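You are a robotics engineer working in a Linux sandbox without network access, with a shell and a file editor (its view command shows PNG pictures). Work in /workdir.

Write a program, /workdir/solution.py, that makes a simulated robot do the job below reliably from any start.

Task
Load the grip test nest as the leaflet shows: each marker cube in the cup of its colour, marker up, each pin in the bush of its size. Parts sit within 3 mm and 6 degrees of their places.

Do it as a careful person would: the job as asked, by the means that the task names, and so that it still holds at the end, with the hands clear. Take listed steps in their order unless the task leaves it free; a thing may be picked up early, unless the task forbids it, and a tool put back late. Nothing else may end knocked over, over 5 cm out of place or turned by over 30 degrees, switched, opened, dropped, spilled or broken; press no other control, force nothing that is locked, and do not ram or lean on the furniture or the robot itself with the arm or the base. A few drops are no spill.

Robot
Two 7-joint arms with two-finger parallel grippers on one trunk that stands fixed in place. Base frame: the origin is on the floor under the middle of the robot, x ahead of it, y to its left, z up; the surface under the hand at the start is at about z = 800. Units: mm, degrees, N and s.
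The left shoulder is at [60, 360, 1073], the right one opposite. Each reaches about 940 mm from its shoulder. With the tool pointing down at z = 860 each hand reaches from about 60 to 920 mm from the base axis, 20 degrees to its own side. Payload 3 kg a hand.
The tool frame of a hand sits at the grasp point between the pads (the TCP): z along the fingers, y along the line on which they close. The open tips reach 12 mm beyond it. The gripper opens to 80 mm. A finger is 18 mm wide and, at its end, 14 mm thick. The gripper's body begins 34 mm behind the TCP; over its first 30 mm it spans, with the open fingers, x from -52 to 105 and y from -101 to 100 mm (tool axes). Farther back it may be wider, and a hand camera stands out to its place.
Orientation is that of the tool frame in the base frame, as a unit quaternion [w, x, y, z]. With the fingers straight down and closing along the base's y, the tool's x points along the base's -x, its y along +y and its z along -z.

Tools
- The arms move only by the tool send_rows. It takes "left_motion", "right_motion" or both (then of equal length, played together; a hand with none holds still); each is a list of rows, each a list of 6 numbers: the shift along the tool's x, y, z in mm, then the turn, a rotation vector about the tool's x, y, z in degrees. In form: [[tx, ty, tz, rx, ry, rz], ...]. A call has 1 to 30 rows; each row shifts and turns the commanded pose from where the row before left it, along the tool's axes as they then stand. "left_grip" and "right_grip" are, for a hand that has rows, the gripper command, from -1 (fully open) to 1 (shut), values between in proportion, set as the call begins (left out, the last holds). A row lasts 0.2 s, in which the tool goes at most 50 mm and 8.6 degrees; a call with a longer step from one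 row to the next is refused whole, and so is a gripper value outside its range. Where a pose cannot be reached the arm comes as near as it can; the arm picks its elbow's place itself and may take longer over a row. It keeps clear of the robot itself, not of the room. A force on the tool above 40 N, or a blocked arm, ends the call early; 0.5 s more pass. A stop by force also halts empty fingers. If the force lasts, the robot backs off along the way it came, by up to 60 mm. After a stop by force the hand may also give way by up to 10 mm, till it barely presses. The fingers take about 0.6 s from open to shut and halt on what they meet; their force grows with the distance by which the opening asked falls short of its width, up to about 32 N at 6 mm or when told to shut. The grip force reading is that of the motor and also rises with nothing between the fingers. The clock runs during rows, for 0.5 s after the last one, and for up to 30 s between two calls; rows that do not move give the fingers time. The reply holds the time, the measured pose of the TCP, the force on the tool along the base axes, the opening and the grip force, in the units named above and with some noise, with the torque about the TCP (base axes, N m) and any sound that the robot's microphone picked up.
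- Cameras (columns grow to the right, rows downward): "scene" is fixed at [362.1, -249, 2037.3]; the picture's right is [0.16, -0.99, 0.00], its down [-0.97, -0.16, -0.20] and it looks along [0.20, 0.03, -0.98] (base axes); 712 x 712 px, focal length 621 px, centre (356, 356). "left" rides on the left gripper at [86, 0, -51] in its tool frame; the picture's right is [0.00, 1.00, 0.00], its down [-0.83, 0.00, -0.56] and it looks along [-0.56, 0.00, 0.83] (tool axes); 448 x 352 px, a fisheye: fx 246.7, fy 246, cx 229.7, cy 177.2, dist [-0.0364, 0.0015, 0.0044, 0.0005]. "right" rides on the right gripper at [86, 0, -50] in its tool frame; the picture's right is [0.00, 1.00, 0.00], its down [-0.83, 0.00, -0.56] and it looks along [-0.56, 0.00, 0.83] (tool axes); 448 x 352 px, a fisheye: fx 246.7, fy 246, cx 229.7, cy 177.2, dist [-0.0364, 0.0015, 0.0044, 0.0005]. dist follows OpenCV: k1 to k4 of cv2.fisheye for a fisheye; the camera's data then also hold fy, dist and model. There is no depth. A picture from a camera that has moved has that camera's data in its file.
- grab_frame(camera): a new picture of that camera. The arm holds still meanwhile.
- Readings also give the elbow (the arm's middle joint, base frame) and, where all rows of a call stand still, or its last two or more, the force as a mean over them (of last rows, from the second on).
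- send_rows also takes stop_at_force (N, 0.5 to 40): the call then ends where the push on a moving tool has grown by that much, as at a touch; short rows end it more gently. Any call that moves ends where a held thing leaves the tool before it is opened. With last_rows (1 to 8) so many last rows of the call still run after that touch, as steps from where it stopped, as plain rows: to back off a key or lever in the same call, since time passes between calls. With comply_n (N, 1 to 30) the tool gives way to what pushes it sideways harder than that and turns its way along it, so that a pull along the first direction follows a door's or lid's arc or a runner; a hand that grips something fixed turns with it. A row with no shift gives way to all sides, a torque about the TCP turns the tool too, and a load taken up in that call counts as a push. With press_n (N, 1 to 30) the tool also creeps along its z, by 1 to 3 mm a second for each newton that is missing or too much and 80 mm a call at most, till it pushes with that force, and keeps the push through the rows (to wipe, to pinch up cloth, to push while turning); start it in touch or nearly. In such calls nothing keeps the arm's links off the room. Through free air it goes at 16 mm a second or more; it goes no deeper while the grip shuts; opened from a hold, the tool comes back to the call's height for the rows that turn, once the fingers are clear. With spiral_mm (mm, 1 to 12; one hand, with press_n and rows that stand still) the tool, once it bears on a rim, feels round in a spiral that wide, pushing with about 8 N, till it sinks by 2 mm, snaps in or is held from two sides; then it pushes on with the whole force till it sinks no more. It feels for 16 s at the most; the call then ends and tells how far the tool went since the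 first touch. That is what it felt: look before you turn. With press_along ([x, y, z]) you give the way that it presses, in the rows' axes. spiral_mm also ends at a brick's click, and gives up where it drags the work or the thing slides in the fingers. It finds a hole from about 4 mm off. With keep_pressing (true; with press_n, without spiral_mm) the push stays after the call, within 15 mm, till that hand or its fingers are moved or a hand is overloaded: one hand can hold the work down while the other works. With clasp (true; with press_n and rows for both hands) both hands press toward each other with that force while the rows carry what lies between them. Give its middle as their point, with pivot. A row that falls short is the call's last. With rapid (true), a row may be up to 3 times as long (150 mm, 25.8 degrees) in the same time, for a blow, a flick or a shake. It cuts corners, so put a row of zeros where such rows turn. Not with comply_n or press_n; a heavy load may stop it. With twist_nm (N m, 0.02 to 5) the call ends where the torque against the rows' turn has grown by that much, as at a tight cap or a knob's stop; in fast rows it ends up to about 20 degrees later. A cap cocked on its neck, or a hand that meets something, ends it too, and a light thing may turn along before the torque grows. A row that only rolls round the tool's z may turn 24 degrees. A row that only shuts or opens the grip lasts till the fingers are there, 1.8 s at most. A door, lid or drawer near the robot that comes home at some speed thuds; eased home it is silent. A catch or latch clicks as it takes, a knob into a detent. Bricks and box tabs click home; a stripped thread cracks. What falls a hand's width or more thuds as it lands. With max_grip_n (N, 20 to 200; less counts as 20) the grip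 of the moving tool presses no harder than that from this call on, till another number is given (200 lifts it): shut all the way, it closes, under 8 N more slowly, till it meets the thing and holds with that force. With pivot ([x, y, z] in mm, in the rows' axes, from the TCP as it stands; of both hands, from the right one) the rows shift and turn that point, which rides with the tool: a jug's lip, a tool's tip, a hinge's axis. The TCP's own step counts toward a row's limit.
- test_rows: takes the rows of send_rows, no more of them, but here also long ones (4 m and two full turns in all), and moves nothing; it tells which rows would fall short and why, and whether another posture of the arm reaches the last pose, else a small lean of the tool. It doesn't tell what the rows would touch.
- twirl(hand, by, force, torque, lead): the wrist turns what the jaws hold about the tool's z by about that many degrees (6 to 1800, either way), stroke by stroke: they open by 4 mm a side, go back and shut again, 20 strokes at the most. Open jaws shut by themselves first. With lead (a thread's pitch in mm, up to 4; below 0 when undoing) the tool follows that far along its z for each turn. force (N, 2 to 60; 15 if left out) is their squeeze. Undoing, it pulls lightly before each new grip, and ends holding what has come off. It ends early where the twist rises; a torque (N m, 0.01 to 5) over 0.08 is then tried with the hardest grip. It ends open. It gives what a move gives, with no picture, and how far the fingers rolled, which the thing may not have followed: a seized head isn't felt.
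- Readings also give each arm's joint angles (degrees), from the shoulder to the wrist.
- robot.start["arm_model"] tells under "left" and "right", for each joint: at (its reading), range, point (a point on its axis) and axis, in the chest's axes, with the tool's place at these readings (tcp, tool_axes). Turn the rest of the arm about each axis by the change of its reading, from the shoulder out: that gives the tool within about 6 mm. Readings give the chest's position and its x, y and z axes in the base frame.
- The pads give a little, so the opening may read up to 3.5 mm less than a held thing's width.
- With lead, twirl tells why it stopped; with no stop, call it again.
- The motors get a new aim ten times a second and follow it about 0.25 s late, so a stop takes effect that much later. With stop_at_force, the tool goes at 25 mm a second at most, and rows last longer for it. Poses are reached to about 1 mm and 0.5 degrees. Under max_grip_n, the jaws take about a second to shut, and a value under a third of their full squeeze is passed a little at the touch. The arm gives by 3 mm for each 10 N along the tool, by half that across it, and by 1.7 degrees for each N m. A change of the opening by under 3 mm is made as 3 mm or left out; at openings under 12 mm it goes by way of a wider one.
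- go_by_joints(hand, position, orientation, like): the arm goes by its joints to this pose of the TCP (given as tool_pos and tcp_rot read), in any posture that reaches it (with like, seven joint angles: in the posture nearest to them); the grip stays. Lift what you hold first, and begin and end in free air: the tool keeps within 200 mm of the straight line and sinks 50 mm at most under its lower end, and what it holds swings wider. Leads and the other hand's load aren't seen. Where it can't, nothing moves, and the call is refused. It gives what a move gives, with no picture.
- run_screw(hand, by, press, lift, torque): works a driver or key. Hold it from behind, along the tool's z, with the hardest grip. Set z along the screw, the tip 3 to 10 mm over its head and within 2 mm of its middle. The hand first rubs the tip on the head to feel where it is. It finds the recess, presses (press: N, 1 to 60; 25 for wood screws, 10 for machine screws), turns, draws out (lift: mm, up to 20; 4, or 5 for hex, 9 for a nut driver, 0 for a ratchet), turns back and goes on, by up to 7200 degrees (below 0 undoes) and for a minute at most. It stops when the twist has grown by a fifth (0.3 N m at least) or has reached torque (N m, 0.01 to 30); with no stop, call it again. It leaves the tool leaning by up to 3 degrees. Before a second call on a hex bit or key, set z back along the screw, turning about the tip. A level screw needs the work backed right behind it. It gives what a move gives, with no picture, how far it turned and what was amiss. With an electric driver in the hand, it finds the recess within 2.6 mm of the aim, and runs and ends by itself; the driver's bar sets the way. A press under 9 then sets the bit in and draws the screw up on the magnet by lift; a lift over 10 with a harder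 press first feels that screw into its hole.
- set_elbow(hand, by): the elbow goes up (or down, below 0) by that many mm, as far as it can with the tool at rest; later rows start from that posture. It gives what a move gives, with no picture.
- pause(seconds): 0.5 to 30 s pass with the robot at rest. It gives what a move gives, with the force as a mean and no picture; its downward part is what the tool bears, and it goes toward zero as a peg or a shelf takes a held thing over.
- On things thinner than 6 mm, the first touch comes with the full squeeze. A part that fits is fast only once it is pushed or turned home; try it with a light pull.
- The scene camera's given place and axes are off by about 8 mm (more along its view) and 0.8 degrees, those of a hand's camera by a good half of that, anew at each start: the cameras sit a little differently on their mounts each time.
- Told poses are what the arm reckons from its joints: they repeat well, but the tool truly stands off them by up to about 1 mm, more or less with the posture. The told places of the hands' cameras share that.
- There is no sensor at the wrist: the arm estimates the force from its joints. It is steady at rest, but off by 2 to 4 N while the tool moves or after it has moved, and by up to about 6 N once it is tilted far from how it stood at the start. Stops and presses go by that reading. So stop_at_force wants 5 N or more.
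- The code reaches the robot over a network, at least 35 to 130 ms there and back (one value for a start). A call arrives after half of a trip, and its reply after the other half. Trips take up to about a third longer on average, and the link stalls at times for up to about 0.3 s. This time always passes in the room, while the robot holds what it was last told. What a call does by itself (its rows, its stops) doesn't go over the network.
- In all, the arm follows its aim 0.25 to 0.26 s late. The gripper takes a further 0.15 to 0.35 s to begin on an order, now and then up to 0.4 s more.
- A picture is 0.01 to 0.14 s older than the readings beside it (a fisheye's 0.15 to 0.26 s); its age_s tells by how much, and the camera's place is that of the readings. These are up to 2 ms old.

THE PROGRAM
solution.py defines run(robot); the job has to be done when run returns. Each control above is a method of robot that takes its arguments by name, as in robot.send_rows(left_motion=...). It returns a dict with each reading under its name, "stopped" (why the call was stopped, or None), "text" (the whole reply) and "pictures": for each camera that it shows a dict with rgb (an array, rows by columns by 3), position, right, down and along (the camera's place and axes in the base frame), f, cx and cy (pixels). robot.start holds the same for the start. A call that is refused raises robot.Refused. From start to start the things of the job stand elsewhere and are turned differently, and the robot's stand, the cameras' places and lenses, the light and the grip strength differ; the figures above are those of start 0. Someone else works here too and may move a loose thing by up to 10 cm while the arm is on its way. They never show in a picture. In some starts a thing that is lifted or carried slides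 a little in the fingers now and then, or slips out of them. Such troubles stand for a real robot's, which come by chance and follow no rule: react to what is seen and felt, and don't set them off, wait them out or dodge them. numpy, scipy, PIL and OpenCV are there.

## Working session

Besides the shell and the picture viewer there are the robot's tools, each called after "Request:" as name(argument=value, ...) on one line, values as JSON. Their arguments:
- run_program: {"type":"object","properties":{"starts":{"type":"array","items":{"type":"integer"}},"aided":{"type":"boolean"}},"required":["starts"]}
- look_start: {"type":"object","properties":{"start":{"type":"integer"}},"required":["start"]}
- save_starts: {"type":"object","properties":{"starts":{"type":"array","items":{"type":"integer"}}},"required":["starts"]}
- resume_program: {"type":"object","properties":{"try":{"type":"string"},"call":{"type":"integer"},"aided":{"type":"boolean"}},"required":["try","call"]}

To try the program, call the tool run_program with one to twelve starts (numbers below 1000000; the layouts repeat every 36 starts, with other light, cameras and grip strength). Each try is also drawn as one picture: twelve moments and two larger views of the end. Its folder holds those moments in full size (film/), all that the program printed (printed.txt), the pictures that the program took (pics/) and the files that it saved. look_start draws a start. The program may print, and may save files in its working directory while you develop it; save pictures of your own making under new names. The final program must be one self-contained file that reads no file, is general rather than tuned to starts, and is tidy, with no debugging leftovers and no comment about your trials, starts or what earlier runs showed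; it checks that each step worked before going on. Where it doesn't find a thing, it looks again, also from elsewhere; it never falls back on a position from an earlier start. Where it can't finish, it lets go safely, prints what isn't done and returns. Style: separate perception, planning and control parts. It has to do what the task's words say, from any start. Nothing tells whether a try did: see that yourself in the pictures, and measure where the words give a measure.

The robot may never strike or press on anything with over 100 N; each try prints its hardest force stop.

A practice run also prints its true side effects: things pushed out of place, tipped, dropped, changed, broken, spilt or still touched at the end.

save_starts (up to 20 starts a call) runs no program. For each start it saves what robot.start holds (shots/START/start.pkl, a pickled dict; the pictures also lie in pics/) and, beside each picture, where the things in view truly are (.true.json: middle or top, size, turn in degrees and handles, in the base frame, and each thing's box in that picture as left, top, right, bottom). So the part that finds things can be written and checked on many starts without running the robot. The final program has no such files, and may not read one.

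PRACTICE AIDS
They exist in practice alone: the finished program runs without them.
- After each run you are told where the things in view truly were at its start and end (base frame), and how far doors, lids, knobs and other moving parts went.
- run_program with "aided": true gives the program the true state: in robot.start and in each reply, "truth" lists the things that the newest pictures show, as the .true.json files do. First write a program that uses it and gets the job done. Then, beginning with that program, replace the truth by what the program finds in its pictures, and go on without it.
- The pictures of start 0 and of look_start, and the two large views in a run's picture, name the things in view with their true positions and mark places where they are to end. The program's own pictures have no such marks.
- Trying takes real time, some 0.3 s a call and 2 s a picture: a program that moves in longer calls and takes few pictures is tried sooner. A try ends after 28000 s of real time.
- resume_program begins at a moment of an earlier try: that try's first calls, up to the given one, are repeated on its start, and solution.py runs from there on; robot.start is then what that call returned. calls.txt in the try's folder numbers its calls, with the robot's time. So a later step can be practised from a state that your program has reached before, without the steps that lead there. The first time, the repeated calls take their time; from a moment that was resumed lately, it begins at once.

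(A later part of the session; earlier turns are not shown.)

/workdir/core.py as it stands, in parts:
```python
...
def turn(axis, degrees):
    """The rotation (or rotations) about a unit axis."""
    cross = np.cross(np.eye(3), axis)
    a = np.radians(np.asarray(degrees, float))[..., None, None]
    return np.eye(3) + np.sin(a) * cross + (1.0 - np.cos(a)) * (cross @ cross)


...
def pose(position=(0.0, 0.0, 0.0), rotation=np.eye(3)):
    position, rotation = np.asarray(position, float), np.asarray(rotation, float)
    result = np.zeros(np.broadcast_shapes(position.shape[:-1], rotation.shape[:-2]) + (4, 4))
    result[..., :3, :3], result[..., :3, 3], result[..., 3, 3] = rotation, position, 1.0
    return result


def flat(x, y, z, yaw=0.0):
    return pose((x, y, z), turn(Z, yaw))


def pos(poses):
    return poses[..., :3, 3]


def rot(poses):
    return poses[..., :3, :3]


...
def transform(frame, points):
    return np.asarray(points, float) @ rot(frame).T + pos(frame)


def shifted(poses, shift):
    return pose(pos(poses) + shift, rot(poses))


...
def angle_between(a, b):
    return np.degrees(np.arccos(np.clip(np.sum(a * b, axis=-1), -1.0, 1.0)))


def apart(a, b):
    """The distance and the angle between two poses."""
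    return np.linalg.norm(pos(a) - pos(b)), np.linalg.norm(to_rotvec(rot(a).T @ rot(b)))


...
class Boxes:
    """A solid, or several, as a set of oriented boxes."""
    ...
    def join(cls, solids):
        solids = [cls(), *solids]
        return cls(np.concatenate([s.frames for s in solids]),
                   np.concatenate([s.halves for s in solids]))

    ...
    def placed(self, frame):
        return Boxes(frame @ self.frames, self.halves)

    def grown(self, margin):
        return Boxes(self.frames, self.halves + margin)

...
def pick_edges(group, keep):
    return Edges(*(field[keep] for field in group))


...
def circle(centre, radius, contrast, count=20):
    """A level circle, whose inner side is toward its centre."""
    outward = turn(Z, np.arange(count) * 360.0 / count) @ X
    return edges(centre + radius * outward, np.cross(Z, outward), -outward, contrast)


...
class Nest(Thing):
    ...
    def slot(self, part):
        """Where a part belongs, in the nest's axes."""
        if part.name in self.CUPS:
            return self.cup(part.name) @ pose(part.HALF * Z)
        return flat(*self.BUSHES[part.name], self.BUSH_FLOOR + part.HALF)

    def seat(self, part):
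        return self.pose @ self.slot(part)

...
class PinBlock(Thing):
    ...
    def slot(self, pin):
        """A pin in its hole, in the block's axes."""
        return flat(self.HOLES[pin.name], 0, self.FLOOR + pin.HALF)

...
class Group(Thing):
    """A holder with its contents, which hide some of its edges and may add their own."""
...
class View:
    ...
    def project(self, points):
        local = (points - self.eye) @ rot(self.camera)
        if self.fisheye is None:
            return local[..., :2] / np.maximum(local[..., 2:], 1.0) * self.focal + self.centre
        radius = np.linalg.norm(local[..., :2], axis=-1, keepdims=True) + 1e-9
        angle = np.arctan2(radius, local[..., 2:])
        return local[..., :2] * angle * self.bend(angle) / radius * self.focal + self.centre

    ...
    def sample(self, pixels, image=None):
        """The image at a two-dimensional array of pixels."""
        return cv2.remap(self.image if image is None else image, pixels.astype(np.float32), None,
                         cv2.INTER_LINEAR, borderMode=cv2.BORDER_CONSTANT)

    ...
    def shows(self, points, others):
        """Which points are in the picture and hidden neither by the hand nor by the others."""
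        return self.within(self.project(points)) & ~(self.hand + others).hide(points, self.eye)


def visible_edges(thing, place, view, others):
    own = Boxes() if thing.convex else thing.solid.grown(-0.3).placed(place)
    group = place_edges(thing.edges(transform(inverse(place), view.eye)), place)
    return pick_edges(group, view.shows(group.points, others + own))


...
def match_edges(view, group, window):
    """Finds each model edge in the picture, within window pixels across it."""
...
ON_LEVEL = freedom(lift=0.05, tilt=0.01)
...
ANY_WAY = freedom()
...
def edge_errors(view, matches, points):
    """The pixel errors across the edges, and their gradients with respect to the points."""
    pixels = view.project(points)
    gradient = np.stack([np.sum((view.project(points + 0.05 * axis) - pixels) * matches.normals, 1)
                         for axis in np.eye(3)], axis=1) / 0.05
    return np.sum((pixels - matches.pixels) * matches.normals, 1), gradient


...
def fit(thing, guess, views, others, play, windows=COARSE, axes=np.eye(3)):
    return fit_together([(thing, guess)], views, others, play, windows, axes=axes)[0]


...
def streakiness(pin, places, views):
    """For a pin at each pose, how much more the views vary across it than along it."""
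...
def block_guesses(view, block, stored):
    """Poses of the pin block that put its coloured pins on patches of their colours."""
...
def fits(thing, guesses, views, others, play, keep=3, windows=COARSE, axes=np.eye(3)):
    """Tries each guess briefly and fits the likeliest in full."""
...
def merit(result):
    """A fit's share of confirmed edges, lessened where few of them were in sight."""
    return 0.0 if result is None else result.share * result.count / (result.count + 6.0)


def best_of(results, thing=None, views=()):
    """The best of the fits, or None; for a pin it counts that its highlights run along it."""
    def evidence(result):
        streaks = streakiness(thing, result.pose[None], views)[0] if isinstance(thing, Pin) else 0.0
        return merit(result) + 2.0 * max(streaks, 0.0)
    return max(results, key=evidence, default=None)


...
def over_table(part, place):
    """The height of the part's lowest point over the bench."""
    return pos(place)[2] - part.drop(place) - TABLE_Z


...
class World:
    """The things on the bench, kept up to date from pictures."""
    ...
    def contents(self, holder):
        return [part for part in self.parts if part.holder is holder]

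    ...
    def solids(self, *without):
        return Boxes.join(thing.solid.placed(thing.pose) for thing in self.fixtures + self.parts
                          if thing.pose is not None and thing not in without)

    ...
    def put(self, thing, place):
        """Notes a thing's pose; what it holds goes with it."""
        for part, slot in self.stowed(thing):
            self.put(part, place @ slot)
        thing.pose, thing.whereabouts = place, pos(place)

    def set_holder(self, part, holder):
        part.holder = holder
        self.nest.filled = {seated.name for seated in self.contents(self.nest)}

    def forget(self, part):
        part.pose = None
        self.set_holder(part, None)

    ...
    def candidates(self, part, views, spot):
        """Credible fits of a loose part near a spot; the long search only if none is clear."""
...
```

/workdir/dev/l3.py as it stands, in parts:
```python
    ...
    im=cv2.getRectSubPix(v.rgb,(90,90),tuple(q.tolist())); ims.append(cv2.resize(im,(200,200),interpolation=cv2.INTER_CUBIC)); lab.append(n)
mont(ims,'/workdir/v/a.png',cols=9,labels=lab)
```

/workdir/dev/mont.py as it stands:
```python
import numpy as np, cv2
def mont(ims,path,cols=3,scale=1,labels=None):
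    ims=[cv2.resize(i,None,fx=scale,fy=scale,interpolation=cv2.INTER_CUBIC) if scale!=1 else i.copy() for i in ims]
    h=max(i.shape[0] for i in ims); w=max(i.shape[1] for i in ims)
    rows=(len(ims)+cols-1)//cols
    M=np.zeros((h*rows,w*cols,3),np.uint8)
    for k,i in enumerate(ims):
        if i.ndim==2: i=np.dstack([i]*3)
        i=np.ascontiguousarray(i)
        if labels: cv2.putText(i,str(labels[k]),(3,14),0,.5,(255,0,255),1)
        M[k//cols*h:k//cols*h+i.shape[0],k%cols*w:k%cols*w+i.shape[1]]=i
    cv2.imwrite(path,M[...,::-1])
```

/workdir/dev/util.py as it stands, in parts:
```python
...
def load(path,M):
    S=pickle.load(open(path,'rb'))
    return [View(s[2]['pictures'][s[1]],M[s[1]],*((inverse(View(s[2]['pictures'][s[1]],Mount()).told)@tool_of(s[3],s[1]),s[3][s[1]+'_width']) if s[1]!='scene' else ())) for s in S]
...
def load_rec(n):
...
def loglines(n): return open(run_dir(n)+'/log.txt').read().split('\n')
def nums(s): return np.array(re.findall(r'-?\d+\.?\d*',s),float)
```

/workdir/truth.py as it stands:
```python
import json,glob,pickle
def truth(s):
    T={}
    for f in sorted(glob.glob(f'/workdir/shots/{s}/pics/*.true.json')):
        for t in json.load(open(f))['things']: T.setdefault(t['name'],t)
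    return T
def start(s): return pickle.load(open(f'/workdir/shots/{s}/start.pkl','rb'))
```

```bash
cd /workdir && cat > dev/blk_false.py <<'E'
"""Merits of true and false fresh block fits over recorded views."""
from util import *
import sys,time
def block_true(n):
    best=None
    for l in loglines(n):
        m=re.match(r'\s+sight pin block (\d) \[(.*?)\] y(\S+) t\S+ m(\S+) n',l)
        if l.startswith('PLAN copper') and best is not None: break
        if m and float(m.group(4))>0.7: best=flat(*np.array(m.group(2).split(),float)[:2],800,float(m.group(3)))
    return best
for a in sys.argv[1:]:
    n=tuple(map(int,a.split(':'))); V,M=load_rec(n); true=block_true(n); w=World(); B=w.block
    pins=w.contents(B); res={}
    keys=[k for k in V if V[k].cam=='scene'][:10]+[k for k in V if V[k].cam!='scene'][:60:2]
    for k in keys:
        v=V[k]
        for label,stored in (('3',pins),('2',pins[1:]),('1',pins[2:])):
            g=[x for x in block_guesses(v,B,stored) if apart(x,true)[0]>110]
            if not g: continue
            f=best_of(fits(Group(B,[(p,B.slot(p)) for p in stored],True),g,[v],Boxes(),ON_LEVEL))
            res.setdefault((v.cam[0]=='s',label),[]).append((round(float(merit(f)),2),int(f.count),k))
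    print(a,{k:sorted(x)[-2:] for k,x in res.items()},flush=True)
E
cd dev; export OMP_NUM_THREADS=1 OPENBLAS_NUM_THREADS=1; (timeout 550 python blk_false.py 23:25 22:17 23:12 17:2 > /tmp/a.txt &) ; timeout 550 python blk_false.py 10:108 9:103 23:1 22:8 19:21; sleep 15; cat /tmp/a.txt
```

```text
10:108 {(True, '2'): [(0.37, 59, 89), (0.38, 59, 5)], (True, '1'): [(0.4, 52, 65), (0.43, 52, 99)], (False, '2'): [(0.67, 12, 290), (0.72, 44, 86)], (False, '1'): [(0.67, 12, 290), (0.72, 44, 86)], (False, '3'): [(0.41, 33, 86), (0.45, 57, 241)]}
9:103 {(True, '2'): [(0.57, 98, 31), (0.59, 92, 30)], (True, '1'): [(0.53, 82, 94), (0.59, 48, 5)], (True, '3'): [(0.52, 88, 191), (0.54, 119, 171)], (False, '2'): [(0.69, 27, 43), (0.71, 29, 230)], (False, '1'): [(0.56, 40, 66), (0.69, 27, 43)], (False, '3'): [(0.27, 27, 43), (0.45, 78, 230)]}
23:1 {(True, '2'): [(0.7, 95, 53), (0.76, 69, 31)], (True, '1'): [(0.54, 56, 161), (0.56, 58, 113)], (False, '2'): [(0.51, 65, 44), (0.56, 72, 222)], (False, '1'): [(0.55, 41, 44), (0.6, 42, 142)], (False, '3'): [(0.33, 52, 192), (0.49, 57, 44)]}
22:8 {(True, '2'): [(0.64, 126, 32), (0.65, 122, 79)], (True, '1'): [(0.63, 60, 104), (0.63, 66, 79)], (True, '3'): [(0.47, 84, 94), (0.47, 101, 104)], (False, '2'): [(0.69, 38, 366), (0.74, 42, 317)], (False, '1'): [(0.69, 38, 366), (0.74, 42, 317)], (False, '3'): [(0.5, 39, 228), (0.52, 92, 16)]}
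19:21 {(True, '2'): [(0.59, 98, 30), (0.59, 102, 165)], (True, '1'): [(0.6, 92, 5), (0.61, 96, 52)], (True, '3'): [(0.47, 83, 119), (0.48, 83, 165)], (False, '2'): [(0.58, 73, 43), (0.61, 78, 177)], (False, '1'): [(0.62, 43, 304), (0.73, 78, 177)], (False, '3'): [(0.38, 48, 14), (0.41, 84, 335)]}
23:25 {(True, '3'): [(0.44, 66, 5), (0.45, 68, 88)], (True, '2'): [(0.59, 85, 67), (0.6, 91, 154)], (True, '1'): [(0.6, 71, 66), (0.65, 57, 67)], (False, '2'): [(0.5, 46, 59), (0.6, 9, 121)], (False, '1'): [(0.45, 46, 59), (0.6, 9, 121)], (False, '3'): [(0.21, 20, 50), (0.27, 53, 160)]}
22:17 {(True, '3'): [(0.48, 69, 194), (0.52, 109, 74)], (True, '2'): [(0.58, 97, 30), (0.59, 74, 46)], (True, '1'): [(0.65, 70, 30), (0.67, 77, 74)], (False, '3'): [(0.3, 60, 14), (0.35, 63, 295)], (False, '2'): [(0.67, 32, 224), (0.77, 46, 273)], (False, '1'): [(0.67, 32, 224), (0.77, 40, 273)]}
23:12 {(True, '2'): [(0.51, 86, 194), (0.53, 78, 179)], (True, '1'): [(0.55, 55, 112), (0.58, 68, 124)], (False, '2'): [(0.53, 55, 148), (0.65, 16, 33)], (False, '1'): [(0.55, 30, 83), (0.65, 16, 33)], (False, '3'): [(0.35, 53, 287), (0.48, 37, 33)]}
17:2 {(True, '2'): [(0.65, 126, 73), (0.66, 81, 114)], (True, '1'): [(0.59, 83, 5), (0.61, 68, 183)], (False, '2'): [(0.65, 41, 249), (0.7, 40, 286)], (False, '1'): [(0.63, 16, 224), (0.7, 40, 286)], (False, '3'): [(0.38, 62, 286), (0.44, 18, 224)]}
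```

```bash
cd /workdir && cat > dev/blk_plain.py <<'E'
"""Plainness of the top face, for true and false block fits."""
from util import *
import sys,time
def block_true(n):
    best=None
    for l in loglines(n):
        m=re.match(r'\s+sight pin block (\d) \[(.*?)\] y(\S+) t\S+ m(\S+) n',l)
        if l.startswith('PLAN copper') and best is not None: break
        if m and float(m.group(4))>0.7: best=flat(*np.array(m.group(2).split(),float)[:2],800,float(m.group(3)))
    return best
TOP=np.array([(x,y,30.) for x in range(-60,61,6) for y in (-20,-16,16,20)]+[(x,y,30.) for x in (-21,21,-59,59) for y in (-8,0,8)])
def samples(v,place,pins,B):
    P=transform(place,TOP); ok=v.shows(P,Boxes.join(p.solid.grown(2.).placed(place@B.slot(p)) for p in pins))
    return v.sample(v.project(P)[None])[0][ok]
out=[]
for a in sys.argv[2:]:
    n=tuple(map(int,a.split(':'))); V,M=load_rec(n); true=block_true(n); w=World(); B=w.block
    pins=w.contents(B)
    keys=[k for k in V if V[k].cam=='scene'][:8]+[k for k in V if V[k].cam!='scene'][:64:2]
    for k in keys:
        v=V[k]
        G=Group(B,[(p,B.slot(p)) for p in pins[2:]],True)
        f=fit(G,true,[v],Boxes(),ON_LEVEL)
        if merit(f)>0.5 and apart(f.pose,true)[0]<6 and apart(f.pose,true)[1]<3: out.append((a,k,v.cam,True,merit(f),samples(v,f.pose,pins[2:],B),apart(f.pose,true)[0]))
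        for stored in (pins,pins[2:]):
            g=[x for x in block_guesses(v,B,stored) if apart(x,true)[0]>110]
            if not g: continue
            for f in fits(Group(B,[(p,B.slot(p)) for p in stored],True),g,[v],Boxes(),ON_LEVEL):
                if merit(f)>0.45: out.append((a,k,v.cam,False,merit(f),samples(v,f.pose,stored,B),apart(f.pose,true)[0]))
pickle.dump(out,open(sys.argv[1],'wb'))
E
cd dev; export OMP_NUM_THREADS=1 OPENBLAS_NUM_THREADS=1; (timeout 550 python blk_plain.py /tmp/p1.pkl 23:25 22:17 23:12 17:2 22:4 14:110 &) ; timeout 550 python blk_plain.py /tmp/p2.pkl 10:108 9:103 23:1 22:8 19:21 21:26; sleep 30; ls -la /tmp/p?.pkl
cat > pl2.py <<'E'
import pickle,numpy as np
D=pickle.load(open('/tmp/p1.pkl','rb'))+pickle.load(open('/tmp/p2.pkl','rb'))
np.set_printoptions(precision=2,suppress=True,linewidth=170)
def feats(s):
    if len(s)<3: return (len(s),0,0,0)
    med=np.median(s,0); dev=np.abs(s-med).max(1)
    return len(s),med.mean(),np.mean(dev<0.15),np.mean((np.abs(s-0.95).max(1)<0.35))
for t in (True,False):
    F=np.array([feats(d[5]) for d in D if d[3]==t]); print(t,len(F)); print(np.percentile(F,[0,2,10,50,90,98,100],axis=0).T)
E
python pl2.py
```

```text
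-rw-r--r-- 1 agent agent 282190 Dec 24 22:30 /tmp/p1.pkl
-rw-r--r-- 1 agent agent 253969 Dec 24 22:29 /tmp/p2.pkl
True 180
[[ 0.    0.   25.5  88.   93.   93.   94.  ]
 [ 0.    0.    0.61  0.71  0.81  1.23  1.39]
 [ 0.    0.    0.57  0.87  0.96  1.    1.  ]
 [ 0.    0.    0.19  0.69  0.94  1.    1.  ]]
False 388
[[ 0.    0.   19.   87.   93.   94.   95.  ]
 [ 0.    0.    0.41  0.8   1.11  1.2   1.29]
 [ 0.    0.    0.17  0.43  0.71  0.87  1.  ]
 [ 0.    0.    0.14  0.63  0.93  1.    1.  ]]
```

```bash
cd /workdir/dev && cat >> pl2.py <<'E'
print('true, lowest'); 
T=[(round(feats(d[5])[2],2),d[0],d[1],d[2],round(float(d[4]),2),len(d[5]),round(float(feats(d[5])[1]),2)) for d in D if d[3] and len(d[5])>=20]
for x in sorted(T)[:22]: print(x)
print('false, highest')
T=[(round(feats(d[5])[2],2),d[0],d[1],d[2],round(float(d[4]),2),len(d[5]),round(float(feats(d[5])[1]),2),round(d[6])) for d in D if not d[3] and len(d[5])>=20 and d[4]>0.5]
print(len(T))
for x in sorted(T)[-22:]: print(x)
E
python pl2.py | tail -48 | sed 's/np.float64//g'
```

```text
 [ 0.    0.    0.14  0.63  0.93  1.    1.  ]]
true, lowest
((0.35), '19:21', 122, 'right', 0.66, 60, 0.61)
((0.38), '23:1', 125, 'left', 0.59, 21, 0.84)
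((0.39), '14:110', 305, 'left', 0.8, 87, 1.13)
((0.4), '10:108', 203, 'left', 0.79, 88, 1.09)
((0.45), '23:12', 182, 'right', 0.61, 58, 0.59)
((0.47), '14:110', 299, 'left', 0.72, 86, 1.36)
((0.49), '14:110', 247, 'left', 0.75, 86, 1.26)
((0.53), '14:110', 286, 'left', 0.75, 86, 1.39)
((0.58), '21:26', 109, 'right', 0.65, 83, 0.68)
((0.6), '19:21', 168, 'right', 0.84, 93, 0.7)
((0.6), '22:17', 177, 'right', 0.77, 45, 0.56)
((0.61), '19:21', 102, 'right', 0.65, 49, 0.69)
((0.64), '14:110', 208, 'left', 0.67, 86, 0.93)
((0.65), '14:110', 98, 'right', 0.53, 20, 0.62)
((0.65), '9:103', 194, 'left', 0.77, 86, 1.21)
((0.67), '19:21', 250, 'left', 0.86, 89, 0.87)
((0.69), '21:26', 256, 'right', 0.65, 90, 0.68)
((0.7), '22:17', 203, 'right', 0.79, 83, 0.62)
((0.7), '22:4', 55, 'right', 0.89, 93, 0.56)
((0.7), '23:12', 21, 'right', 0.78, 91, 0.66)
((0.72), '19:21', 289, 'left', 0.82, 86, 1.27)
((0.72), '22:4', 143, 'right', 0.65, 93, 0.7)
false, highest
206
((0.69), '14:110', 95, 'scene', 0.63, 93, 1.13, 771)
((0.69), '14:110', 95, 'scene', 0.68, 93, 1.13, 785)
((0.69), '14:110', 138, 'scene', 0.62, 93, 1.14, 785)
((0.69), '14:110', 138, 'scene', 0.64, 93, 1.13, 774)
((0.69), '21:26', 78, 'scene', 0.51, 71, 0.89, 610)
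((0.69), '22:17', 273, 'right', 0.66, 75, 0.8, 821)
((0.71), '23:1', 374, 'right', 0.53, 45, 0.86, 828)
((0.73), '19:21', 237, 'right', 0.58, 88, 0.73, 930)
((0.75), '22:17', 134, 'right', 0.6, 20, 0.36, 159)
((0.75), '22:4', 347, 'left', 0.52, 87, 1.15, 542)
((0.75), '23:1', 374, 'right', 0.54, 44, 0.84, 824)
((0.76), '17:2', 332, 'left', 0.53, 68, 0.83, 701)
((0.77), '14:110', 322, 'right', 0.52, 88, 0.93, 545)
((0.77), '23:1', 374, 'right', 0.54, 44, 0.84, 823)
((0.78), '17:2', 316, 'left', 0.57, 49, 0.48, 537)
((0.81), '22:17', 273, 'right', 0.66, 21, 0.87, 870)
((0.82), '21:26', 30, 'scene', 0.55, 94, 1.13, 791)
((0.83), '19:21', 335, 'right', 0.55, 78, 0.8, 645)
((0.83), '22:17', 273, 'right', 0.77, 29, 0.88, 870)
((0.84), '21:26', 143, 'scene', 0.52, 93, 1.13, 794)
((0.88), '22:8', 228, 'left', 0.5, 25, 0.88, 621)
((1.0), '14:110', 9, 'right', 0.58, 25, 1.11, 599)
```

```bash
cd /workdir && for f in runs/*/log.txt; do awk '/pic (scene|left|right)/{c=$3} /sight pin block [0-9] \[/{for(i=1;i<=NF;i++) if($i ~ /^m0/) printf "%s:%s ", substr(c,1,1), substr($i,2); exit}' $f; done; echo; cat dev/replay.py | head -40; ls dev
```

```text
s:0.75 s:0.86 s:0.89 s:0.85 s:0.95 s:0.82 s:0.96 s:0.81 s:0.84 s:0.88 s:0.89 s:0.88 s:0.78 s:0.88 s:0.87 s:0.87 s:0.69 s:0.82 s:0.82 s:0.93 s:0.82 s:0.81 s:0.88 s:0.88 s:0.92 s:0.84 s:0.81 s:0.84 s:0.82 s:0.89 s:0.91 s:0.89 s:0.89 s:0.91 s:0.90 s:0.89 s:0.89 s:0.88 s:0.93 s:0.85 s:0.92 s:0.85 s:0.90 r:0.82 r:0.79 
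"""replay.py CORE RUNDIR OUT: feeds recorded replies to a program and stores the orders that it gives"""
import sys,pickle,importlib.util,numpy as np
spec=importlib.util.spec_from_file_location('m',sys.argv[1]); m=importlib.util.module_from_spec(spec); spec.loader.exec_module(m)
S,C=pickle.load(open(sys.argv[2]+'/rec.pkl','rb')); out=[]
class Done(BaseException): pass
class R:
    start=S
    class Refused(Exception): pass
    def __getattr__(s,name):
        def call(**k):
            if len(out)>=len(C) or C[len(out)][0]!=name: print('diverged at',len(out),name); raise Done
            out.append((name,k)); r=C[len(out)-1][2]
            if isinstance(r,str): raise s.Refused(r)
            return r
        return call
try: m.run(R())
except Done: pass
print(len(out),'of',len(C))
try: old=pickle.load(open(sys.argv[3],'rb'))
except FileNotFoundError: pickle.dump(out,open(sys.argv[3],'wb')); sys.exit()
worst=0
for i,((n,a),(n2,b)) in enumerate(zip(old,out)):
    assert a.keys()==b.keys(),(i,a.keys(),b.keys())
    for k in a:
        if isinstance(a[k],str): assert a[k]==b[k]
        elif np.shape(a[k])!=np.shape(b[k]): print('shape',i,k); break
        else:
            d=np.abs(np.subtract(a[k],b[k])).max(); worst=max(worst,d)
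            if d>1e-3: print('diff',i,k,d)
print('worst',worst,len(old),len(out))
bias.py
bias2.py
blk_false.py
blk_plain.py
cam.py
camtest.py
colours.py
cut18.py
decode.py
diff.py
drops.pkl
drops.py
drops2.py
dropsim.py
e.py
e1.py
e2.py
e3.py
e4.py
furn.py
furn2.py
hooks.py
jumps.py
kin0.py
kin1.py
l1.py
l2.py
l3.py
m0.pkl
m4.pkl
mont.py
nestfit.py
nestfit2.py
nestfit3.py
nestmoves.py
nestx.npy
none.pkl
none2.pkl
pl2.py
replay.py
resume.pkl
resume.py
skew.py
slips.py
streak.py
sub.py
summary.py
t1.py
t18.py
t20.py
t20b.py
t21.py
t_a.py
t_all.py
t_cover.py
t_dbg.py
t_detect.py
t_diff.py
t_disc.py
t_eq.py
t_f.py
t_f2.py
t_h3.py
t_h4.py
t_held.py
t_held2.py
t_mk.py
t_motion.py
t_pin.py
t_pin2.py
t_plan.py
t_q.py
t_seq.py
t_survey.py
t_w.py
t_why.py
trim.py
tumble.py
util.py
x.py
xlib.py
```

```bash
cd /workdir/dev && cat t_disc.py | head -50; ls -la *.pkl; cat drops2.py; cd ..; grep -c -E "DISCOVER steel.*True" runs/*/log.txt | grep -v ":0"
```

```text
"""replays the discover calls of a recorded run"""
from util import *
import time
def replay(n,want,limit):
    V,M=load_rec(n); L=loglines(n); W=World(); P={p.name:p for p in W.parts}; T={t.name:t for t in W.fixtures+W.parts}; pics=[]; done=0; cur=None
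    for l in L:
        m=re.match(r'#(\d+) pic (\w+)',l)
        if m: pics.append(int(m.group(1)))
        m=re.match(r'\s+sight (.+?) \d \[(.*?)\] y(\S+) t(\S+)',l)
        if m and T[m.group(1)] in W.fixtures and (V[pics[-1]].cam!='scene' or T[m.group(1)].pose is None or m.group(1)=='bench'): W.put(T[m.group(1)],flat(*nums(m.group(2))[:2],800,float(m.group(3))))
        m=re.match(r'\s+CHECK (\w+) \[',l)
        if m: P[m.group(1)].pose=W.nest.seat(P[m.group(1)]); W.set_holder(P[m.group(1)],W.nest)
        m=re.match(r'PLACE (\w+)',l)
        if m: W.forget(P[m.group(1)])
        m=re.match(r'\s+DISCOVER (\w+) \[(.*?)\] (\d) (.*)',l)
        if m:
            p=P[m.group(1)]; W.forget(p)
            if want(p.name,m.group(4)) and done<limit:
                done+=1; t=time.time(); vs=[V[k] for k in pics[-int(m.group(3)):]]; r=W.discover(p,vs,nums(m.group(2)))
                print(n,p.name,re.sub(r'\s+',' ',m.group(4))[:52],'=>',r and '%s t%.0f m%.2f'%(pos(p.pose).round(),angle_between(rot(p.pose)[:,2],Z),merit(fit(p,p.pose,vs,W.solids(p),ON_LEVEL*.001,(1.5,)))),'%.0fs'%(time.time()-t),flush=True); W.forget(p)
if __name__=='__main__':
    a=sys.argv[1]
    if a=='false': replay((11,2),lambda p,r:p=='steel' and r.startswith('True'),18)
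    if a=='true':
        for n in ((9,101),(9,106),(10,104),(11,9)): replay(n,lambda p,r:r.startswith('True'),20)
    if a=='a': replay((9,101),lambda p,r:r.startswith('True'),20); replay((11,13),lambda p,r:p=='steel' and r.startswith('True'),3)
    if a=='b':
        import core; V,M=load_rec((11,2)); W=World(); p=W.parts[6]
        for t,P in zip(W.fixtures,(flat(931.7,-606,800,-90.1),flat(716.6,-290,800,-80.7),flat(617.7,29,800,-67.8),flat(792.4,291,800,-82.3))): W.put(t,P)
        for u in W.parts[:6]: u.pose=W.nest.seat(u); W.set_holder(u,W.nest)
        W.forget(p); p.whereabouts=np.array([554.,-4,911]); Ls=W.leads(p,V[309],[V[293],V[min(k for k in V if V[k].cam=='scene' and k>10)]],PARKED_ARMS,[]); print([x[:2].round().tolist() for x in Ls[:8]])
        vs=[V[k] for k in (312,315,318)]; print(W.discover(p,vs,Ls[0]),desc(p.pose),merit(fit(p,p.pose,vs,W.solids(p),ON_LEVEL*.001,(1.5,)))); pl=plan_transfer(W,p); print(pl.hand,pl.cost,pl.opening,pl.seated)
-rw-r--r-- 1 agent agent   233215 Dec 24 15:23 drops.pkl
-rw-r--r-- 1 agent agent      278 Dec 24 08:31 m0.pkl
-rw-r--r-- 1 agent agent      659 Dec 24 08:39 m4.pkl
-rw-r--r-- 1 agent agent      213 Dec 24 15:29 none.pkl
-rw-r--r-- 1 agent agent      133 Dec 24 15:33 none2.pkl
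-rw-r--r-- 1 agent agent 34553513 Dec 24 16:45 resume.pkl

# ---- drops at awkward places (practice only) ----
_travel = Arm.travel
_state = {}
def _spot(rng, w, part, hand):
    u = rng.uniform
    kinds = ['nest'] * 3 + ['nestside'] * 2 + ['rack', 'rackside'] if hand == 'right' else ['rack', 'rackside', 'block', 'console']
    k = kinds[rng.integers(len(kinds))]
    if k == 'nest': p = transform(w.nest.pose, [*[(0, 55), (-30, 72), (30, 72), (-70, -25), (70, -25), (0, -90)][rng.integers(6)], 0])
    if k == 'nestside': p = transform(w.nest.pose, [rng.choice([-125, 125]), u(-100, 130), 0])
    if k == 'rack': p = transform(w.rack.pose, [u(-90, 90), u(-60, 60), 0])
    if k == 'rackside': p = transform(w.rack.pose, [u(-100, 100), rng.choice([-100, 100]), 0])
    if k == 'block': p = transform(w.block.pose, [u(-60, 60), rng.choice([-50, 50]), 0])
    if k == 'console': p = transform(w.bench.pose, [u(-820, -600), -55, 0])
    return k, p
def _faulty(self, goal, world, opening=None, onward=()):
    if 'rng' not in _state: _state['rng'] = np.random.default_rng(int(self.robot.start['pictures']['scene']['rgb'][::7, ::7].sum()) + _SEED)
    rng = _state['rng']; part = self.part
    if part and _state.get(part.name, 0) < 1 and part.holder is None and rng.random() < _P.get(part.name, 0.25):
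        k, p = _spot(rng, world, part, self.hand)
        aim = pose(p * (1, 1, 0) + 870 * Z - rot(self.tool) @ pos(self.grip), rot(self.tool))
        try: _travel(self, aim, world)
        except (Slip, Blocked): raise
        except Setback: return _travel(self, goal, world, opening, onward)
        _state[part.name] = _state.get(part.name, 0) + 1
        self.part = None; w = part.width(self.grip)
        self.send([[0, 0, 0, 0, 3, 0], [0, 0, 0, 0, -3, 0]] * 2, opening=w + 8); _log('INJECT drop', part.name, k, pos(self.tool))
        self.part = part
        return self.send(STILL * 6, opening=0.0)
    if part and part.name not in _state and rng.random() < 0.5 and part.name in MARKERS: _state[part.name] = 1
    return _travel(self, goal, world, opening, onward)
Arm.travel = _faulty
_SEED = 6
_P = {'copper': 0.7, 'steel': 0.7, 'brass': 0.7, 'blue': 0.0, 'green': 0.4, 'orange': 0.5}
_call = _Rec.__getattr__
def _capped(s, name):
    if len(s.calls) > 1300: raise RuntimeError('too long')
    return _call(s, name)
_Rec.__getattr__ = _capped
runs/008_start30/log.txt:1
runs/009_start101/log.txt:1
runs/009_start106/log.txt:1
runs/011_start2/log.txt:5
runs/011_start9/log.txt:1
runs/013_start13/log.txt:1
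runs/013_start2/log.txt:7
runs/013_start21/log.txt:2
runs/016_start0/log.txt:2
runs/016_start10/log.txt:1
runs/017_start7/log.txt:1
runs/022_start17/log.txt:1
runs/023_start12/log.txt:1
runs/023_start25/log.txt:10
```

```bash
cd /workdir/dev && cat > steel_set.py <<'E'
"""collects the searches for the steel pin from recorded runs"""
from util import *
import copy
out=[]
for n in ((8,30),(9,101),(9,106),(11,2),(11,9),(11,13),(13,13),(13,2),(13,21),(16,0),(16,10),(17,7),(22,17),(23,12),(23,25)):
    try: V,M=load_rec(n)
    except Exception as e: print(n,e); continue
    L=loglines(n); W=World(); P={p.name:p for p in W.parts}; T={t.name:t for t in W.fixtures+W.parts}; pics=[]; nf=0
    for l in L:
        m=re.match(r'#(\d+) pic (\w+)',l)
        if m: pics.append(int(m.group(1)))
        m=re.match(r'\s+sight (.+?) \d \[(.*?)\] y(\S+) t(\S+)',l)
        if m and T[m.group(1)] in W.fixtures and (V[pics[-1]].cam!='scene' or T[m.group(1)].pose is None or m.group(1)=='bench' or pics[-1]<70):
            q=flat(*nums(m.group(2))[:2],800,float(m.group(3))); t=T[m.group(1)]
            if t.pose is None or apart(q,t.pose)[0]<50: W.put(t,q)
        m=re.match(r'\s+CHECK (\w+) \[',l)
        if m: P[m.group(1)].pose=W.nest.seat(P[m.group(1)]); W.set_holder(P[m.group(1)],W.nest)
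        m=re.match(r'PLACE (\w+)',l)
        if m: W.forget(P[m.group(1)])
        m=re.match(r'\s+DISCOVER steel \[(.*?)\] (\d) (.*)',l)
        if m:
            p=P['steel']; W.forget(p); hit=m.group(3).startswith('True')
            if hit or nf<4:
                nf+=not hit
                vs=[V[k] for k in pics[-int(m.group(2)):]]
                out.append((n,pics[-1],copy.deepcopy(W),vs,nums(m.group(1)),re.sub(r'\s+',' ',m.group(3))))
    print(n,len(out),flush=True); del V
for o in out:
    for v in o[3]: v.image=v.image.astype(np.float16)
pickle.dump(out,open('/tmp/steel.pkl','wb'))
E
export OMP_NUM_THREADS=1 OPENBLAS_NUM_THREADS=1; timeout 500 python steel_set.py; ls -la /tmp/steel.pkl
cat > steel_run.py <<'E'
from util import *
D=pickle.load(open('/tmp/steel.pkl','rb')); part=int(sys.argv[1]); R={}
for i,(n,k,W,vs,spot,txt) in enumerate(D):
    if i%2!=part: continue
    for v in vs: v.image=v.image.astype(np.float32)
    p=W.parts[6]; c=W.candidates(p,vs,spot); R[i]=c; b=best_of(c,p,vs)
    print(i,n,k,txt[:50],'=>',b and '%s t%.0f m%.2f'%(pos(b.pose).round(),angle_between(rot(b.pose)[:,2],Z),merit(b)),flush=True)
pickle.dump(R,open('/tmp/steel_r%d.pkl'%part,'wb'))
E
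(timeout 900 python steel_run.py 0 > /tmp/s0.txt &); timeout 480 python steel_run.py 1 > /tmp/s1.txt; sleep 20; cat /tmp/s0.txt /tmp/s1.txt | sort -n | grep -v "False None.*=> None"
```

```text
(8, 30) 1
(9, 101) 2
(9, 106) 4
(11, 2) 13
(11, 9) 14
(11, 13) 14
(13, 13) 15
(13, 2) 26
(13, 21) 28
(16, 0) 30
(16, 10) 31
(17, 7) 32
(22, 17) 33
(23, 12) 34
(23, 25) 48
-rw-r--r-- 1 agent agent 207285703 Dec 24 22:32 /tmp/steel.pkl
0 (8, 30) 278 True [ 718.81 -529.05 829.34] y0.1 t0.1 m0.90 None => None
1 (9, 101) 192 True [840.34 244.05 836.4 ] y-107.8 t4.5 m0.67 pin => [840. 244. 837.] t5 m0.68
2 (9, 106) 294 False None 6.9s => [670. 163. 837.] t2 m0.73
3 (9, 106) 303 True [669.88 163.25 854.05] y-0.2 t5.9 m0.48 None  => [671. 164. 836.] t2 m0.80
5 (11, 2) 330 True [810.13 286.85 828.7 ] y7.6 t90.0 m0.58 None  => None
6 (11, 2) 343 True [817.39 260.78 823.9 ] y7.0 t90.0 m0.72 None  => [813. 269. 839.] t77 m0.70
7 (11, 2) 356 True [814.67 263.16 832.13] y10.2 t103.1 m0.24 Non => None
8 (11, 2) 373 True [809.48 299.26 827.79] y8.0 t90.0 m0.53 None  => None
9 (11, 2) 386 True [811.27 288.43 827.62] y7.9 t90.0 m0.56 None  => None
13 (11, 9) 396 True [ 620.3 -160.78 837.89] y-0.0 t0.1 m0.79 None => [ 620. -161.  838.] t0 m0.78
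14 (13, 13) 419 True [501.17 -68.22 805.97] y17.9 t90.0 m0.78 None => [501. -68. 807.] t88 m0.78
16 (13, 2) 403 True [660.27 195.88 806.24] y-44.4 t89.9 m0.77 Non => [660. 196. 807.] t87 m0.78
17 (13, 2) 424 True [716.86 194.87 807.99] y124.2 t89.9 m0.69 Non => [718. 194. 807.] t90 m0.72
18 (13, 2) 448 True [700.41 327.53 810.07] y-178.3 t94.5 m0.52 No => [703. 330. 806.] t89 m0.63
20 (13, 2) 470 True [702.99 329.37 806.09] y-176.6 t90.0 m0.62 No => [702. 326. 809.] t95 m0.57
23 (13, 2) 502 True [701.53 325.73 810.14] y5.4 t90.0 m0.49 None  => [703. 329. 805.] t92 m0.63
24 (13, 2) 524 True [702.96 329.43 806.22] y5.2 t90.0 m0.69 None  => [702. 329. 806.] t91 m0.65
25 (13, 2) 538 True [628.09 100.79 836.13] y-119.5 t45.9 m0.56 No => None
26 (13, 21) 726 True [708.5 50.71 823.78] y18.1 t106.9 m0.68 None  => [708.  51. 824.] t107 m0.68
27 (13, 21) 763 True [560.73 -65.34 829.75] y0.0 t0.2 m0.94 None 4 => [561. -65. 830.] t0 m0.93
28 (16, 0) 114 True [737.8 97.77 807.36] y23.3 t85.2 m0.57 None 1 => [737.  97. 805.] t92 m0.65
29 (16, 0) 147 True [337.25 -35.57 829.38] y0.0 t0.1 m0.88 None 2 => [337. -36. 829.] t0 m0.88
30 (16, 10) 125 True [789.63 -45.07 807.89] y123.8 t90.0 m0.66 Non => [789. -45. 808.] t91 m0.66
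31 (17, 7) 261 True [633.14 12.25 828.52] y-105.7 t90.0 m0.79 Non => [633.  12. 828.] t89 m0.79
32 (22, 17) 510 True [779.71 78.41 835.55] y-87.8 t0.1 m0.70 pin b => [779.  79. 835.] t3 m0.73
33 (23, 12) 838 True [ 646.37 -307.4 813.79] y-23.8 t90.0 m0.68 No => [ 646. -307.  814.] t90 m0.68
38 (23, 25) 599 True [ 671.82 -366.57 839.91] y70.9 t23.6 m0.54 No => None
39 (23, 25) 676 True [ 937.7 -106.06 888.68] y-21.6 t77.3 m0.50 No => [ 938. -106.  889.] t78 m0.53
40 (23, 25) 689 True [939.15 -87.53 926.25] y179.2 t90.0 m0.55 Non => [ 927. -105.  932.] t67 m0.51
41 (23, 25) 708 True [947.18 -79.14 923.12] y175.1 t90.3 m0.46 Non => [942. -87. 888.] t91 m0.53
42 (23, 25) 736 True [ 615.09 -462.35 837.96] y-121.7 t13.7 m0.57  => None
43 (23, 25) 749 True [ 612.07 -484.11 834.2 ] y-116.9 t18.9 m0.51  => None
44 (23, 25) 865 True [ 530.11 -693.43 801.39] y91.0 t90.0 m0.50 No => None
45 (23, 25) 885 True [ 582.29 -693.17 801.81] y88.9 t90.0 m0.58 No => [ 582. -693.  801.] t91 m0.60
46 (23, 25) 923 True [ 586.51 -692.68 801.79] y90.9 t90.0 m0.66 No => [ 587. -693.  802.] t90 m0.66
47 (23, 25) 1007 True [ 582.6 -693.1 800.71] y89.8 t90.0 m0.58 None => [ 583. -693.  801.] t90 m0.60
```

```bash
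cd /workdir/dev && cat > steel_look.py <<'E'
from util import *
D=pickle.load(open('/tmp/steel.pkl','rb')); R={**pickle.load(open('/tmp/steel_r0.pkl','rb')),**pickle.load(open('/tmp/steel_r1.pkl','rb'))}
ims=[];lab=[]
for i in sorted(R):
    n,k,W,vs,spot,txt=D[i]; p=W.parts[6]
    for v in vs: v.image=v.image.astype(np.float32)
    b=best_of(R[i],p,vs)
    if b is None: continue
    ax=rot(b.pose)[:,2]
    st=streakiness(p,np.array([b.pose,shifted(b.pose,50*ax),shifted(b.pose,-50*ax)]),vs)
    # share of the rims and the sides
    sh=[]
    for sel in (0,1):
        c=s=0
        for v in vs:
            g=visible_edges(p,b.pose,v,W.solids(p)); side=np.abs(g.along@ax)>0.9; g=pick_edges(g,side if sel else ~side)
            m=match_edges(v,g,1.5); e=edge_errors(v,m,m.points)[0]; c+=np.sum(np.minimum(2*m.weights,1)*(np.abs(e)<1.)); s+=m.sought
        sh.append(c/max(s,1))
    print(i,n,'m%.2f n%d'%(merit(b),b.count),'streak',st*100,'rims %.2f sides %.2f'%tuple(sh),'over table %.1f'%over_table(p,b.pose))
    v=max(vs,key=lambda v:len(visible_edges(p,b.pose,v,W.solids(p)).points)); q=v.project(pos(b.pose))
    im=cv2.resize(cv2.getRectSubPix(v.rgb,(100,100),tuple(q.tolist())),(250,250),interpolation=cv2.INTER_CUBIC)
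    for e in (30,-30): cv2.circle(im,tuple(((v.project(pos(b.pose)+e*ax)-q)*2.5+125).astype(int).tolist()),2,(255,0,255),-1)
    ims.append(im); lab.append(i)
mont(ims,'/workdir/v/a.png',cols=7,labels=lab)
E
python steel_look.py
```

```text
1 (9, 101) m0.68 n90 streak [-0.22 -2.13 -0.82] rims 0.69 sides 0.68 over table 6.3
2 (9, 106) m0.73 n98 streak [-0.06 -5.04 -0.27] rims 0.75 sides 0.71 over table 6.9
3 (9, 106) m0.80 n106 streak [-0.74 -4.93 -1.13] rims 0.74 sides 0.79 over table 5.9
6 (11, 2) m0.70 n20 streak [ 0.34 -0.28 -1.28] rims 0.18 sides 0.32 over table 26.1
13 (11, 9) m0.78 n157 streak [-1.33 -7.77 -0.4 ] rims 0.93 sides 0.73 over table 7.9
14 (13, 13) m0.78 n138 streak [12.04  0.22 -0.24] rims 0.86 sides 0.69 over table -0.8
16 (13, 2) m0.78 n137 streak [ 6.07 -0.86 -4.83] rims 0.69 sides 0.63 over table -1.2
17 (13, 2) m0.72 n127 streak [ 7.56 -5.52 -1.48] rims 0.74 sides 0.79 over table 0.2
18 (13, 2) m0.63 n24 streak [ 8.11 -4.19  5.11] rims 0.78 sides 0.67 over table -1.0
20 (13, 2) m0.57 n18 streak [ 9.51  5.81 -2.93] rims 0.69 sides 0.00 over table 0.1
23 (13, 2) m0.63 n23 streak [ 8.19  6.08 -4.86] rims 0.80 sides 0.25 over table -2.2
24 (13, 2) m0.65 n30 streak [ 7.24  5.49 -4.41] rims 0.85 sides 0.33 over table -1.5
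26 (13, 21) m0.68 n101 streak [ 2.72 -6.78 -5.58] rims 0.82 sides 0.66 over table 9.4
27 (13, 21) m0.93 n184 streak [-2.51 -3.17 -1.63] rims 0.89 sides 0.99 over table -0.3
28 (16, 0) m0.65 n117 streak [10.74  0.55 -1.95] rims 0.86 sides 0.53 over table -2.4
29 (16, 0) m0.88 n175 streak [-1.77 -5.1  -1.09] rims 0.81 sides 0.97 over table -0.6
30 (16, 10) m0.66 n118 streak [ 1.23 -1.26 -4.93] rims 0.47 sides 0.71 over table 0.9
31 (17, 7) m0.79 n139 streak [ 6.53 -3.65 -0.97] rims 0.82 sides 0.89 over table 21.4
32 (22, 17) m0.73 n94 streak [-0.25 -8.04 -0.65] rims 0.71 sides 0.64 over table 5.1
33 (23, 12) m0.68 n126 streak [ 11.38 -10.21  -0.75] rims 0.81 sides 0.58 over table 7.2
39 (23, 25) m0.53 n85 streak [-5.23 -8.55  0.12] rims 0.50 sides 0.57 over table 76.1
40 (23, 25) m0.51 n89 streak [6.47 5.07 1.21] rims 0.25 sides 0.63 over table 114.0
41 (23, 25) m0.53 n78 streak [-5.51 -5.61 -4.5 ] rims 0.56 sides 0.48 over table 81.1
45 (23, 25) m0.60 n107 streak [ -9.63 -10.32  -8.75] rims 0.61 sides 0.47 over table -5.8
46 (23, 25) m0.66 n123 streak [-9.28 -8.12 -9.64] rims 0.81 sides 0.53 over table -4.8
47 (23, 25) m0.60 n105 streak [-9.48 -9.75 -8.48] rims 0.72 sides 0.56 over table -5.9
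```

View /workdir/v/a.png

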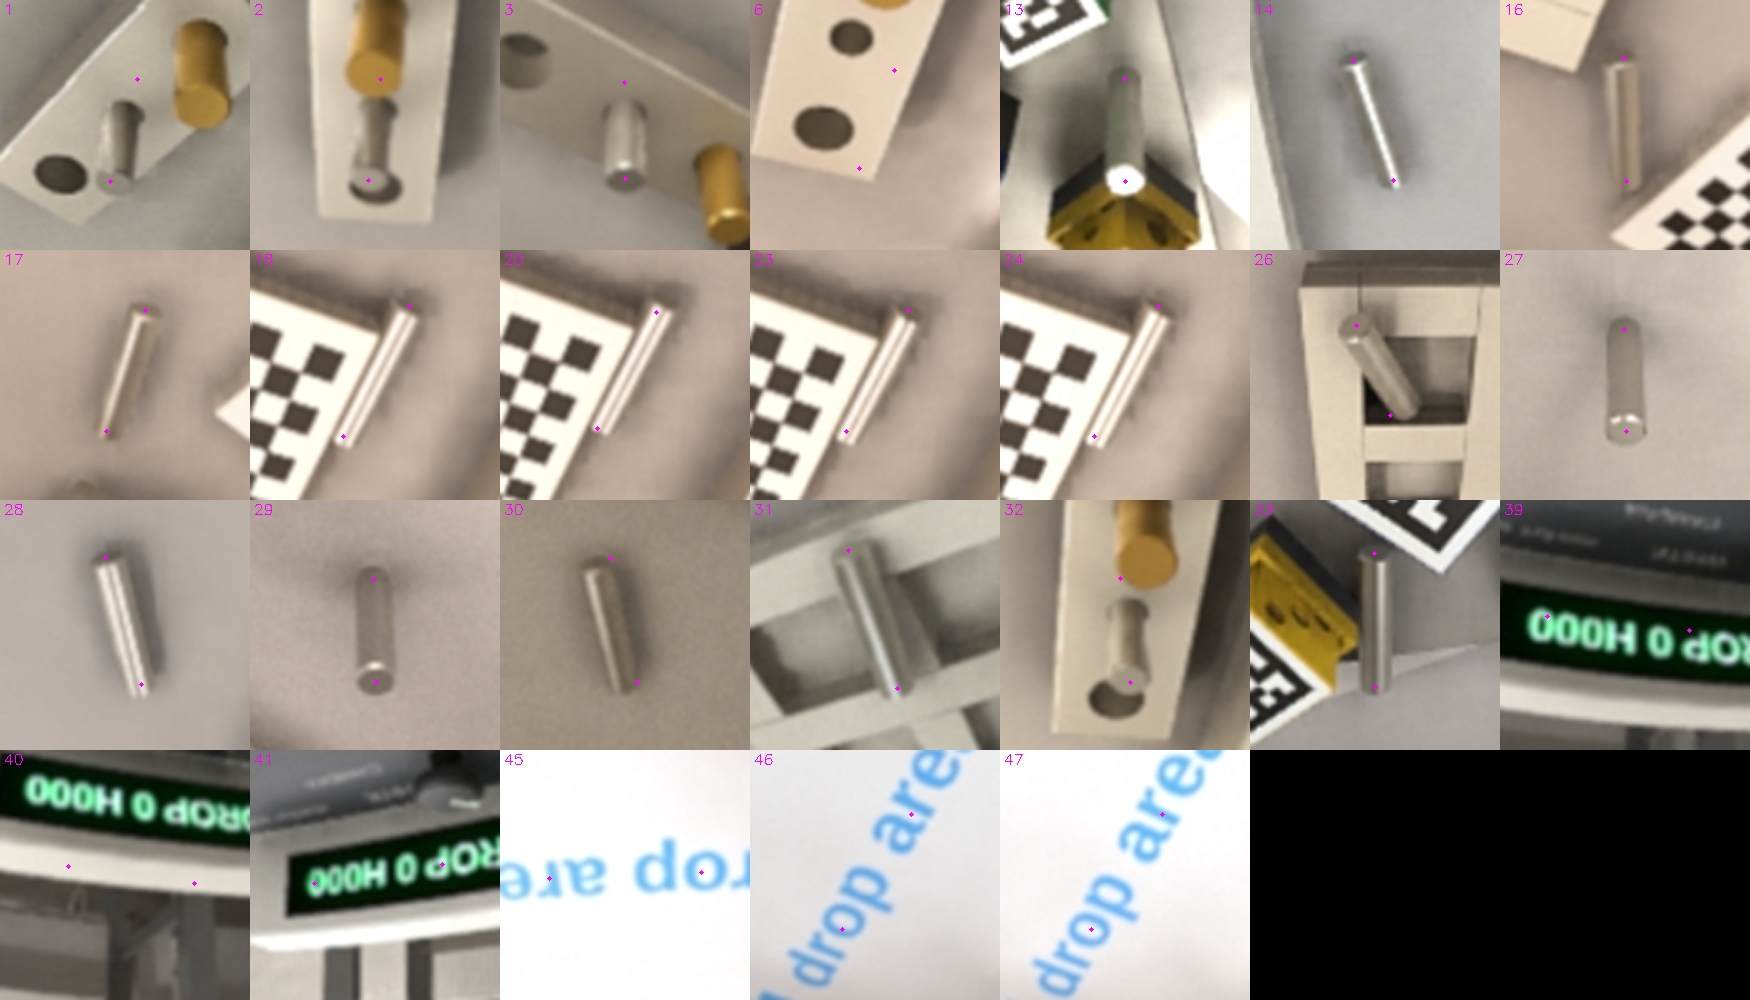

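```bash
cd /workdir/dev && cat > steel_look2.py <<'E'
from util import *
D=pickle.load(open('/tmp/steel.pkl','rb')); R={**pickle.load(open('/tmp/steel_r0.pkl','rb')),**pickle.load(open('/tmp/steel_r1.pkl','rb'))}
for i in sorted(R):
    n,k,W,vs,spot,txt=D[i]; p=W.parts[6]
    for v in vs: v.image=v.image.astype(np.float32)
    b=best_of(R[i],p,vs)
    if i in (38,42,43):
        x=nums(txt); b=fit(p,pose(x[:3],turn(Z,x[3])),vs,W.solids(p),ANY_WAY)
    if b is None: continue
    st=np.array([streakiness(p,b.pose[None],[v])[0] for v in vs])
    print(i,'m%.2f n%d'%(merit(b),b.count),st*100,'mean %.2f  max %.2f'%(merit(b)+2*st.mean(),merit(b)+2*st.max()))
E
python steel_look2.py
```

```text
1 m0.68 n90 [-1.75  1.45 -0.37] mean 0.68  max 0.71
2 m0.73 n98 [ 0.76 -0.25 -0.68] mean 0.73  max 0.75
3 m0.80 n106 [ 0.67 -1.1  -1.79] mean 0.79  max 0.81
6 m0.70 n20 [0.47 0.3  0.25] mean 0.71  max 0.71
13 m0.78 n157 [-1.71  0.08 -2.35] mean 0.75  max 0.78
14 m0.78 n138 [10.5  13.88 11.74] mean 1.02  max 1.06
16 m0.78 n137 [8.47 6.21 3.54] mean 0.90  max 0.95
17 m0.72 n127 [8.91 6.19 7.58] mean 0.87  max 0.90
18 m0.63 n24 [11.14  5.2   7.98] mean 0.79  max 0.85
20 m0.57 n18 [13.12  5.05 10.35] mean 0.76  max 0.83
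23 m0.63 n23 [ 8.88  5.39 10.3 ] mean 0.79  max 0.84
24 m0.65 n30 [9.08 4.96 7.68] mean 0.79  max 0.83
26 m0.68 n101 [ 0.89 -0.18  7.46] mean 0.73  max 0.82
27 m0.93 n184 [-3.   -2.19 -2.33] mean 0.88  max 0.88
28 m0.65 n117 [ 8.31 10.39 13.51] mean 0.87  max 0.92
29 m0.88 n175 [-2.81 -1.22 -1.27] mean 0.84  max 0.85
30 m0.66 n118 [1.94 0.57 1.18] mean 0.69  max 0.70
31 m0.79 n139 [4.39 9.3  5.9 ] mean 0.92  max 0.97
32 m0.73 n94 [ 0.85  0.72 -2.32] mean 0.73  max 0.75
33 m0.68 n126 [10.96 16.07  7.12] mean 0.91  max 1.00
38 m0.43 n33 [-4.67 -3.13 -5.59] mean 0.34  max 0.36
39 m0.53 n85 [-6.47 -6.96 -2.25] mean 0.42  max 0.48
40 m0.51 n89 [ 2.98 10.2   6.22] mean 0.64  max 0.71
41 m0.53 n78 [-14.37  -2.26   0.11] mean 0.42  max 0.53
42 m0.62 n53 [-10.43 -14.27  -7.11] mean 0.40  max 0.47
43 m0.54 n22 [-11.43  -8.05  -4.64] mean 0.38  max 0.44
45 m0.60 n107 [ -8.35 -10.03 -10.49] mean 0.41  max 0.44
46 m0.66 n123 [ -7.83  -9.67 -10.35] mean 0.48  max 0.51
47 m0.60 n105 [ -8.38  -9.45 -10.61] mean 0.41  max 0.43
```

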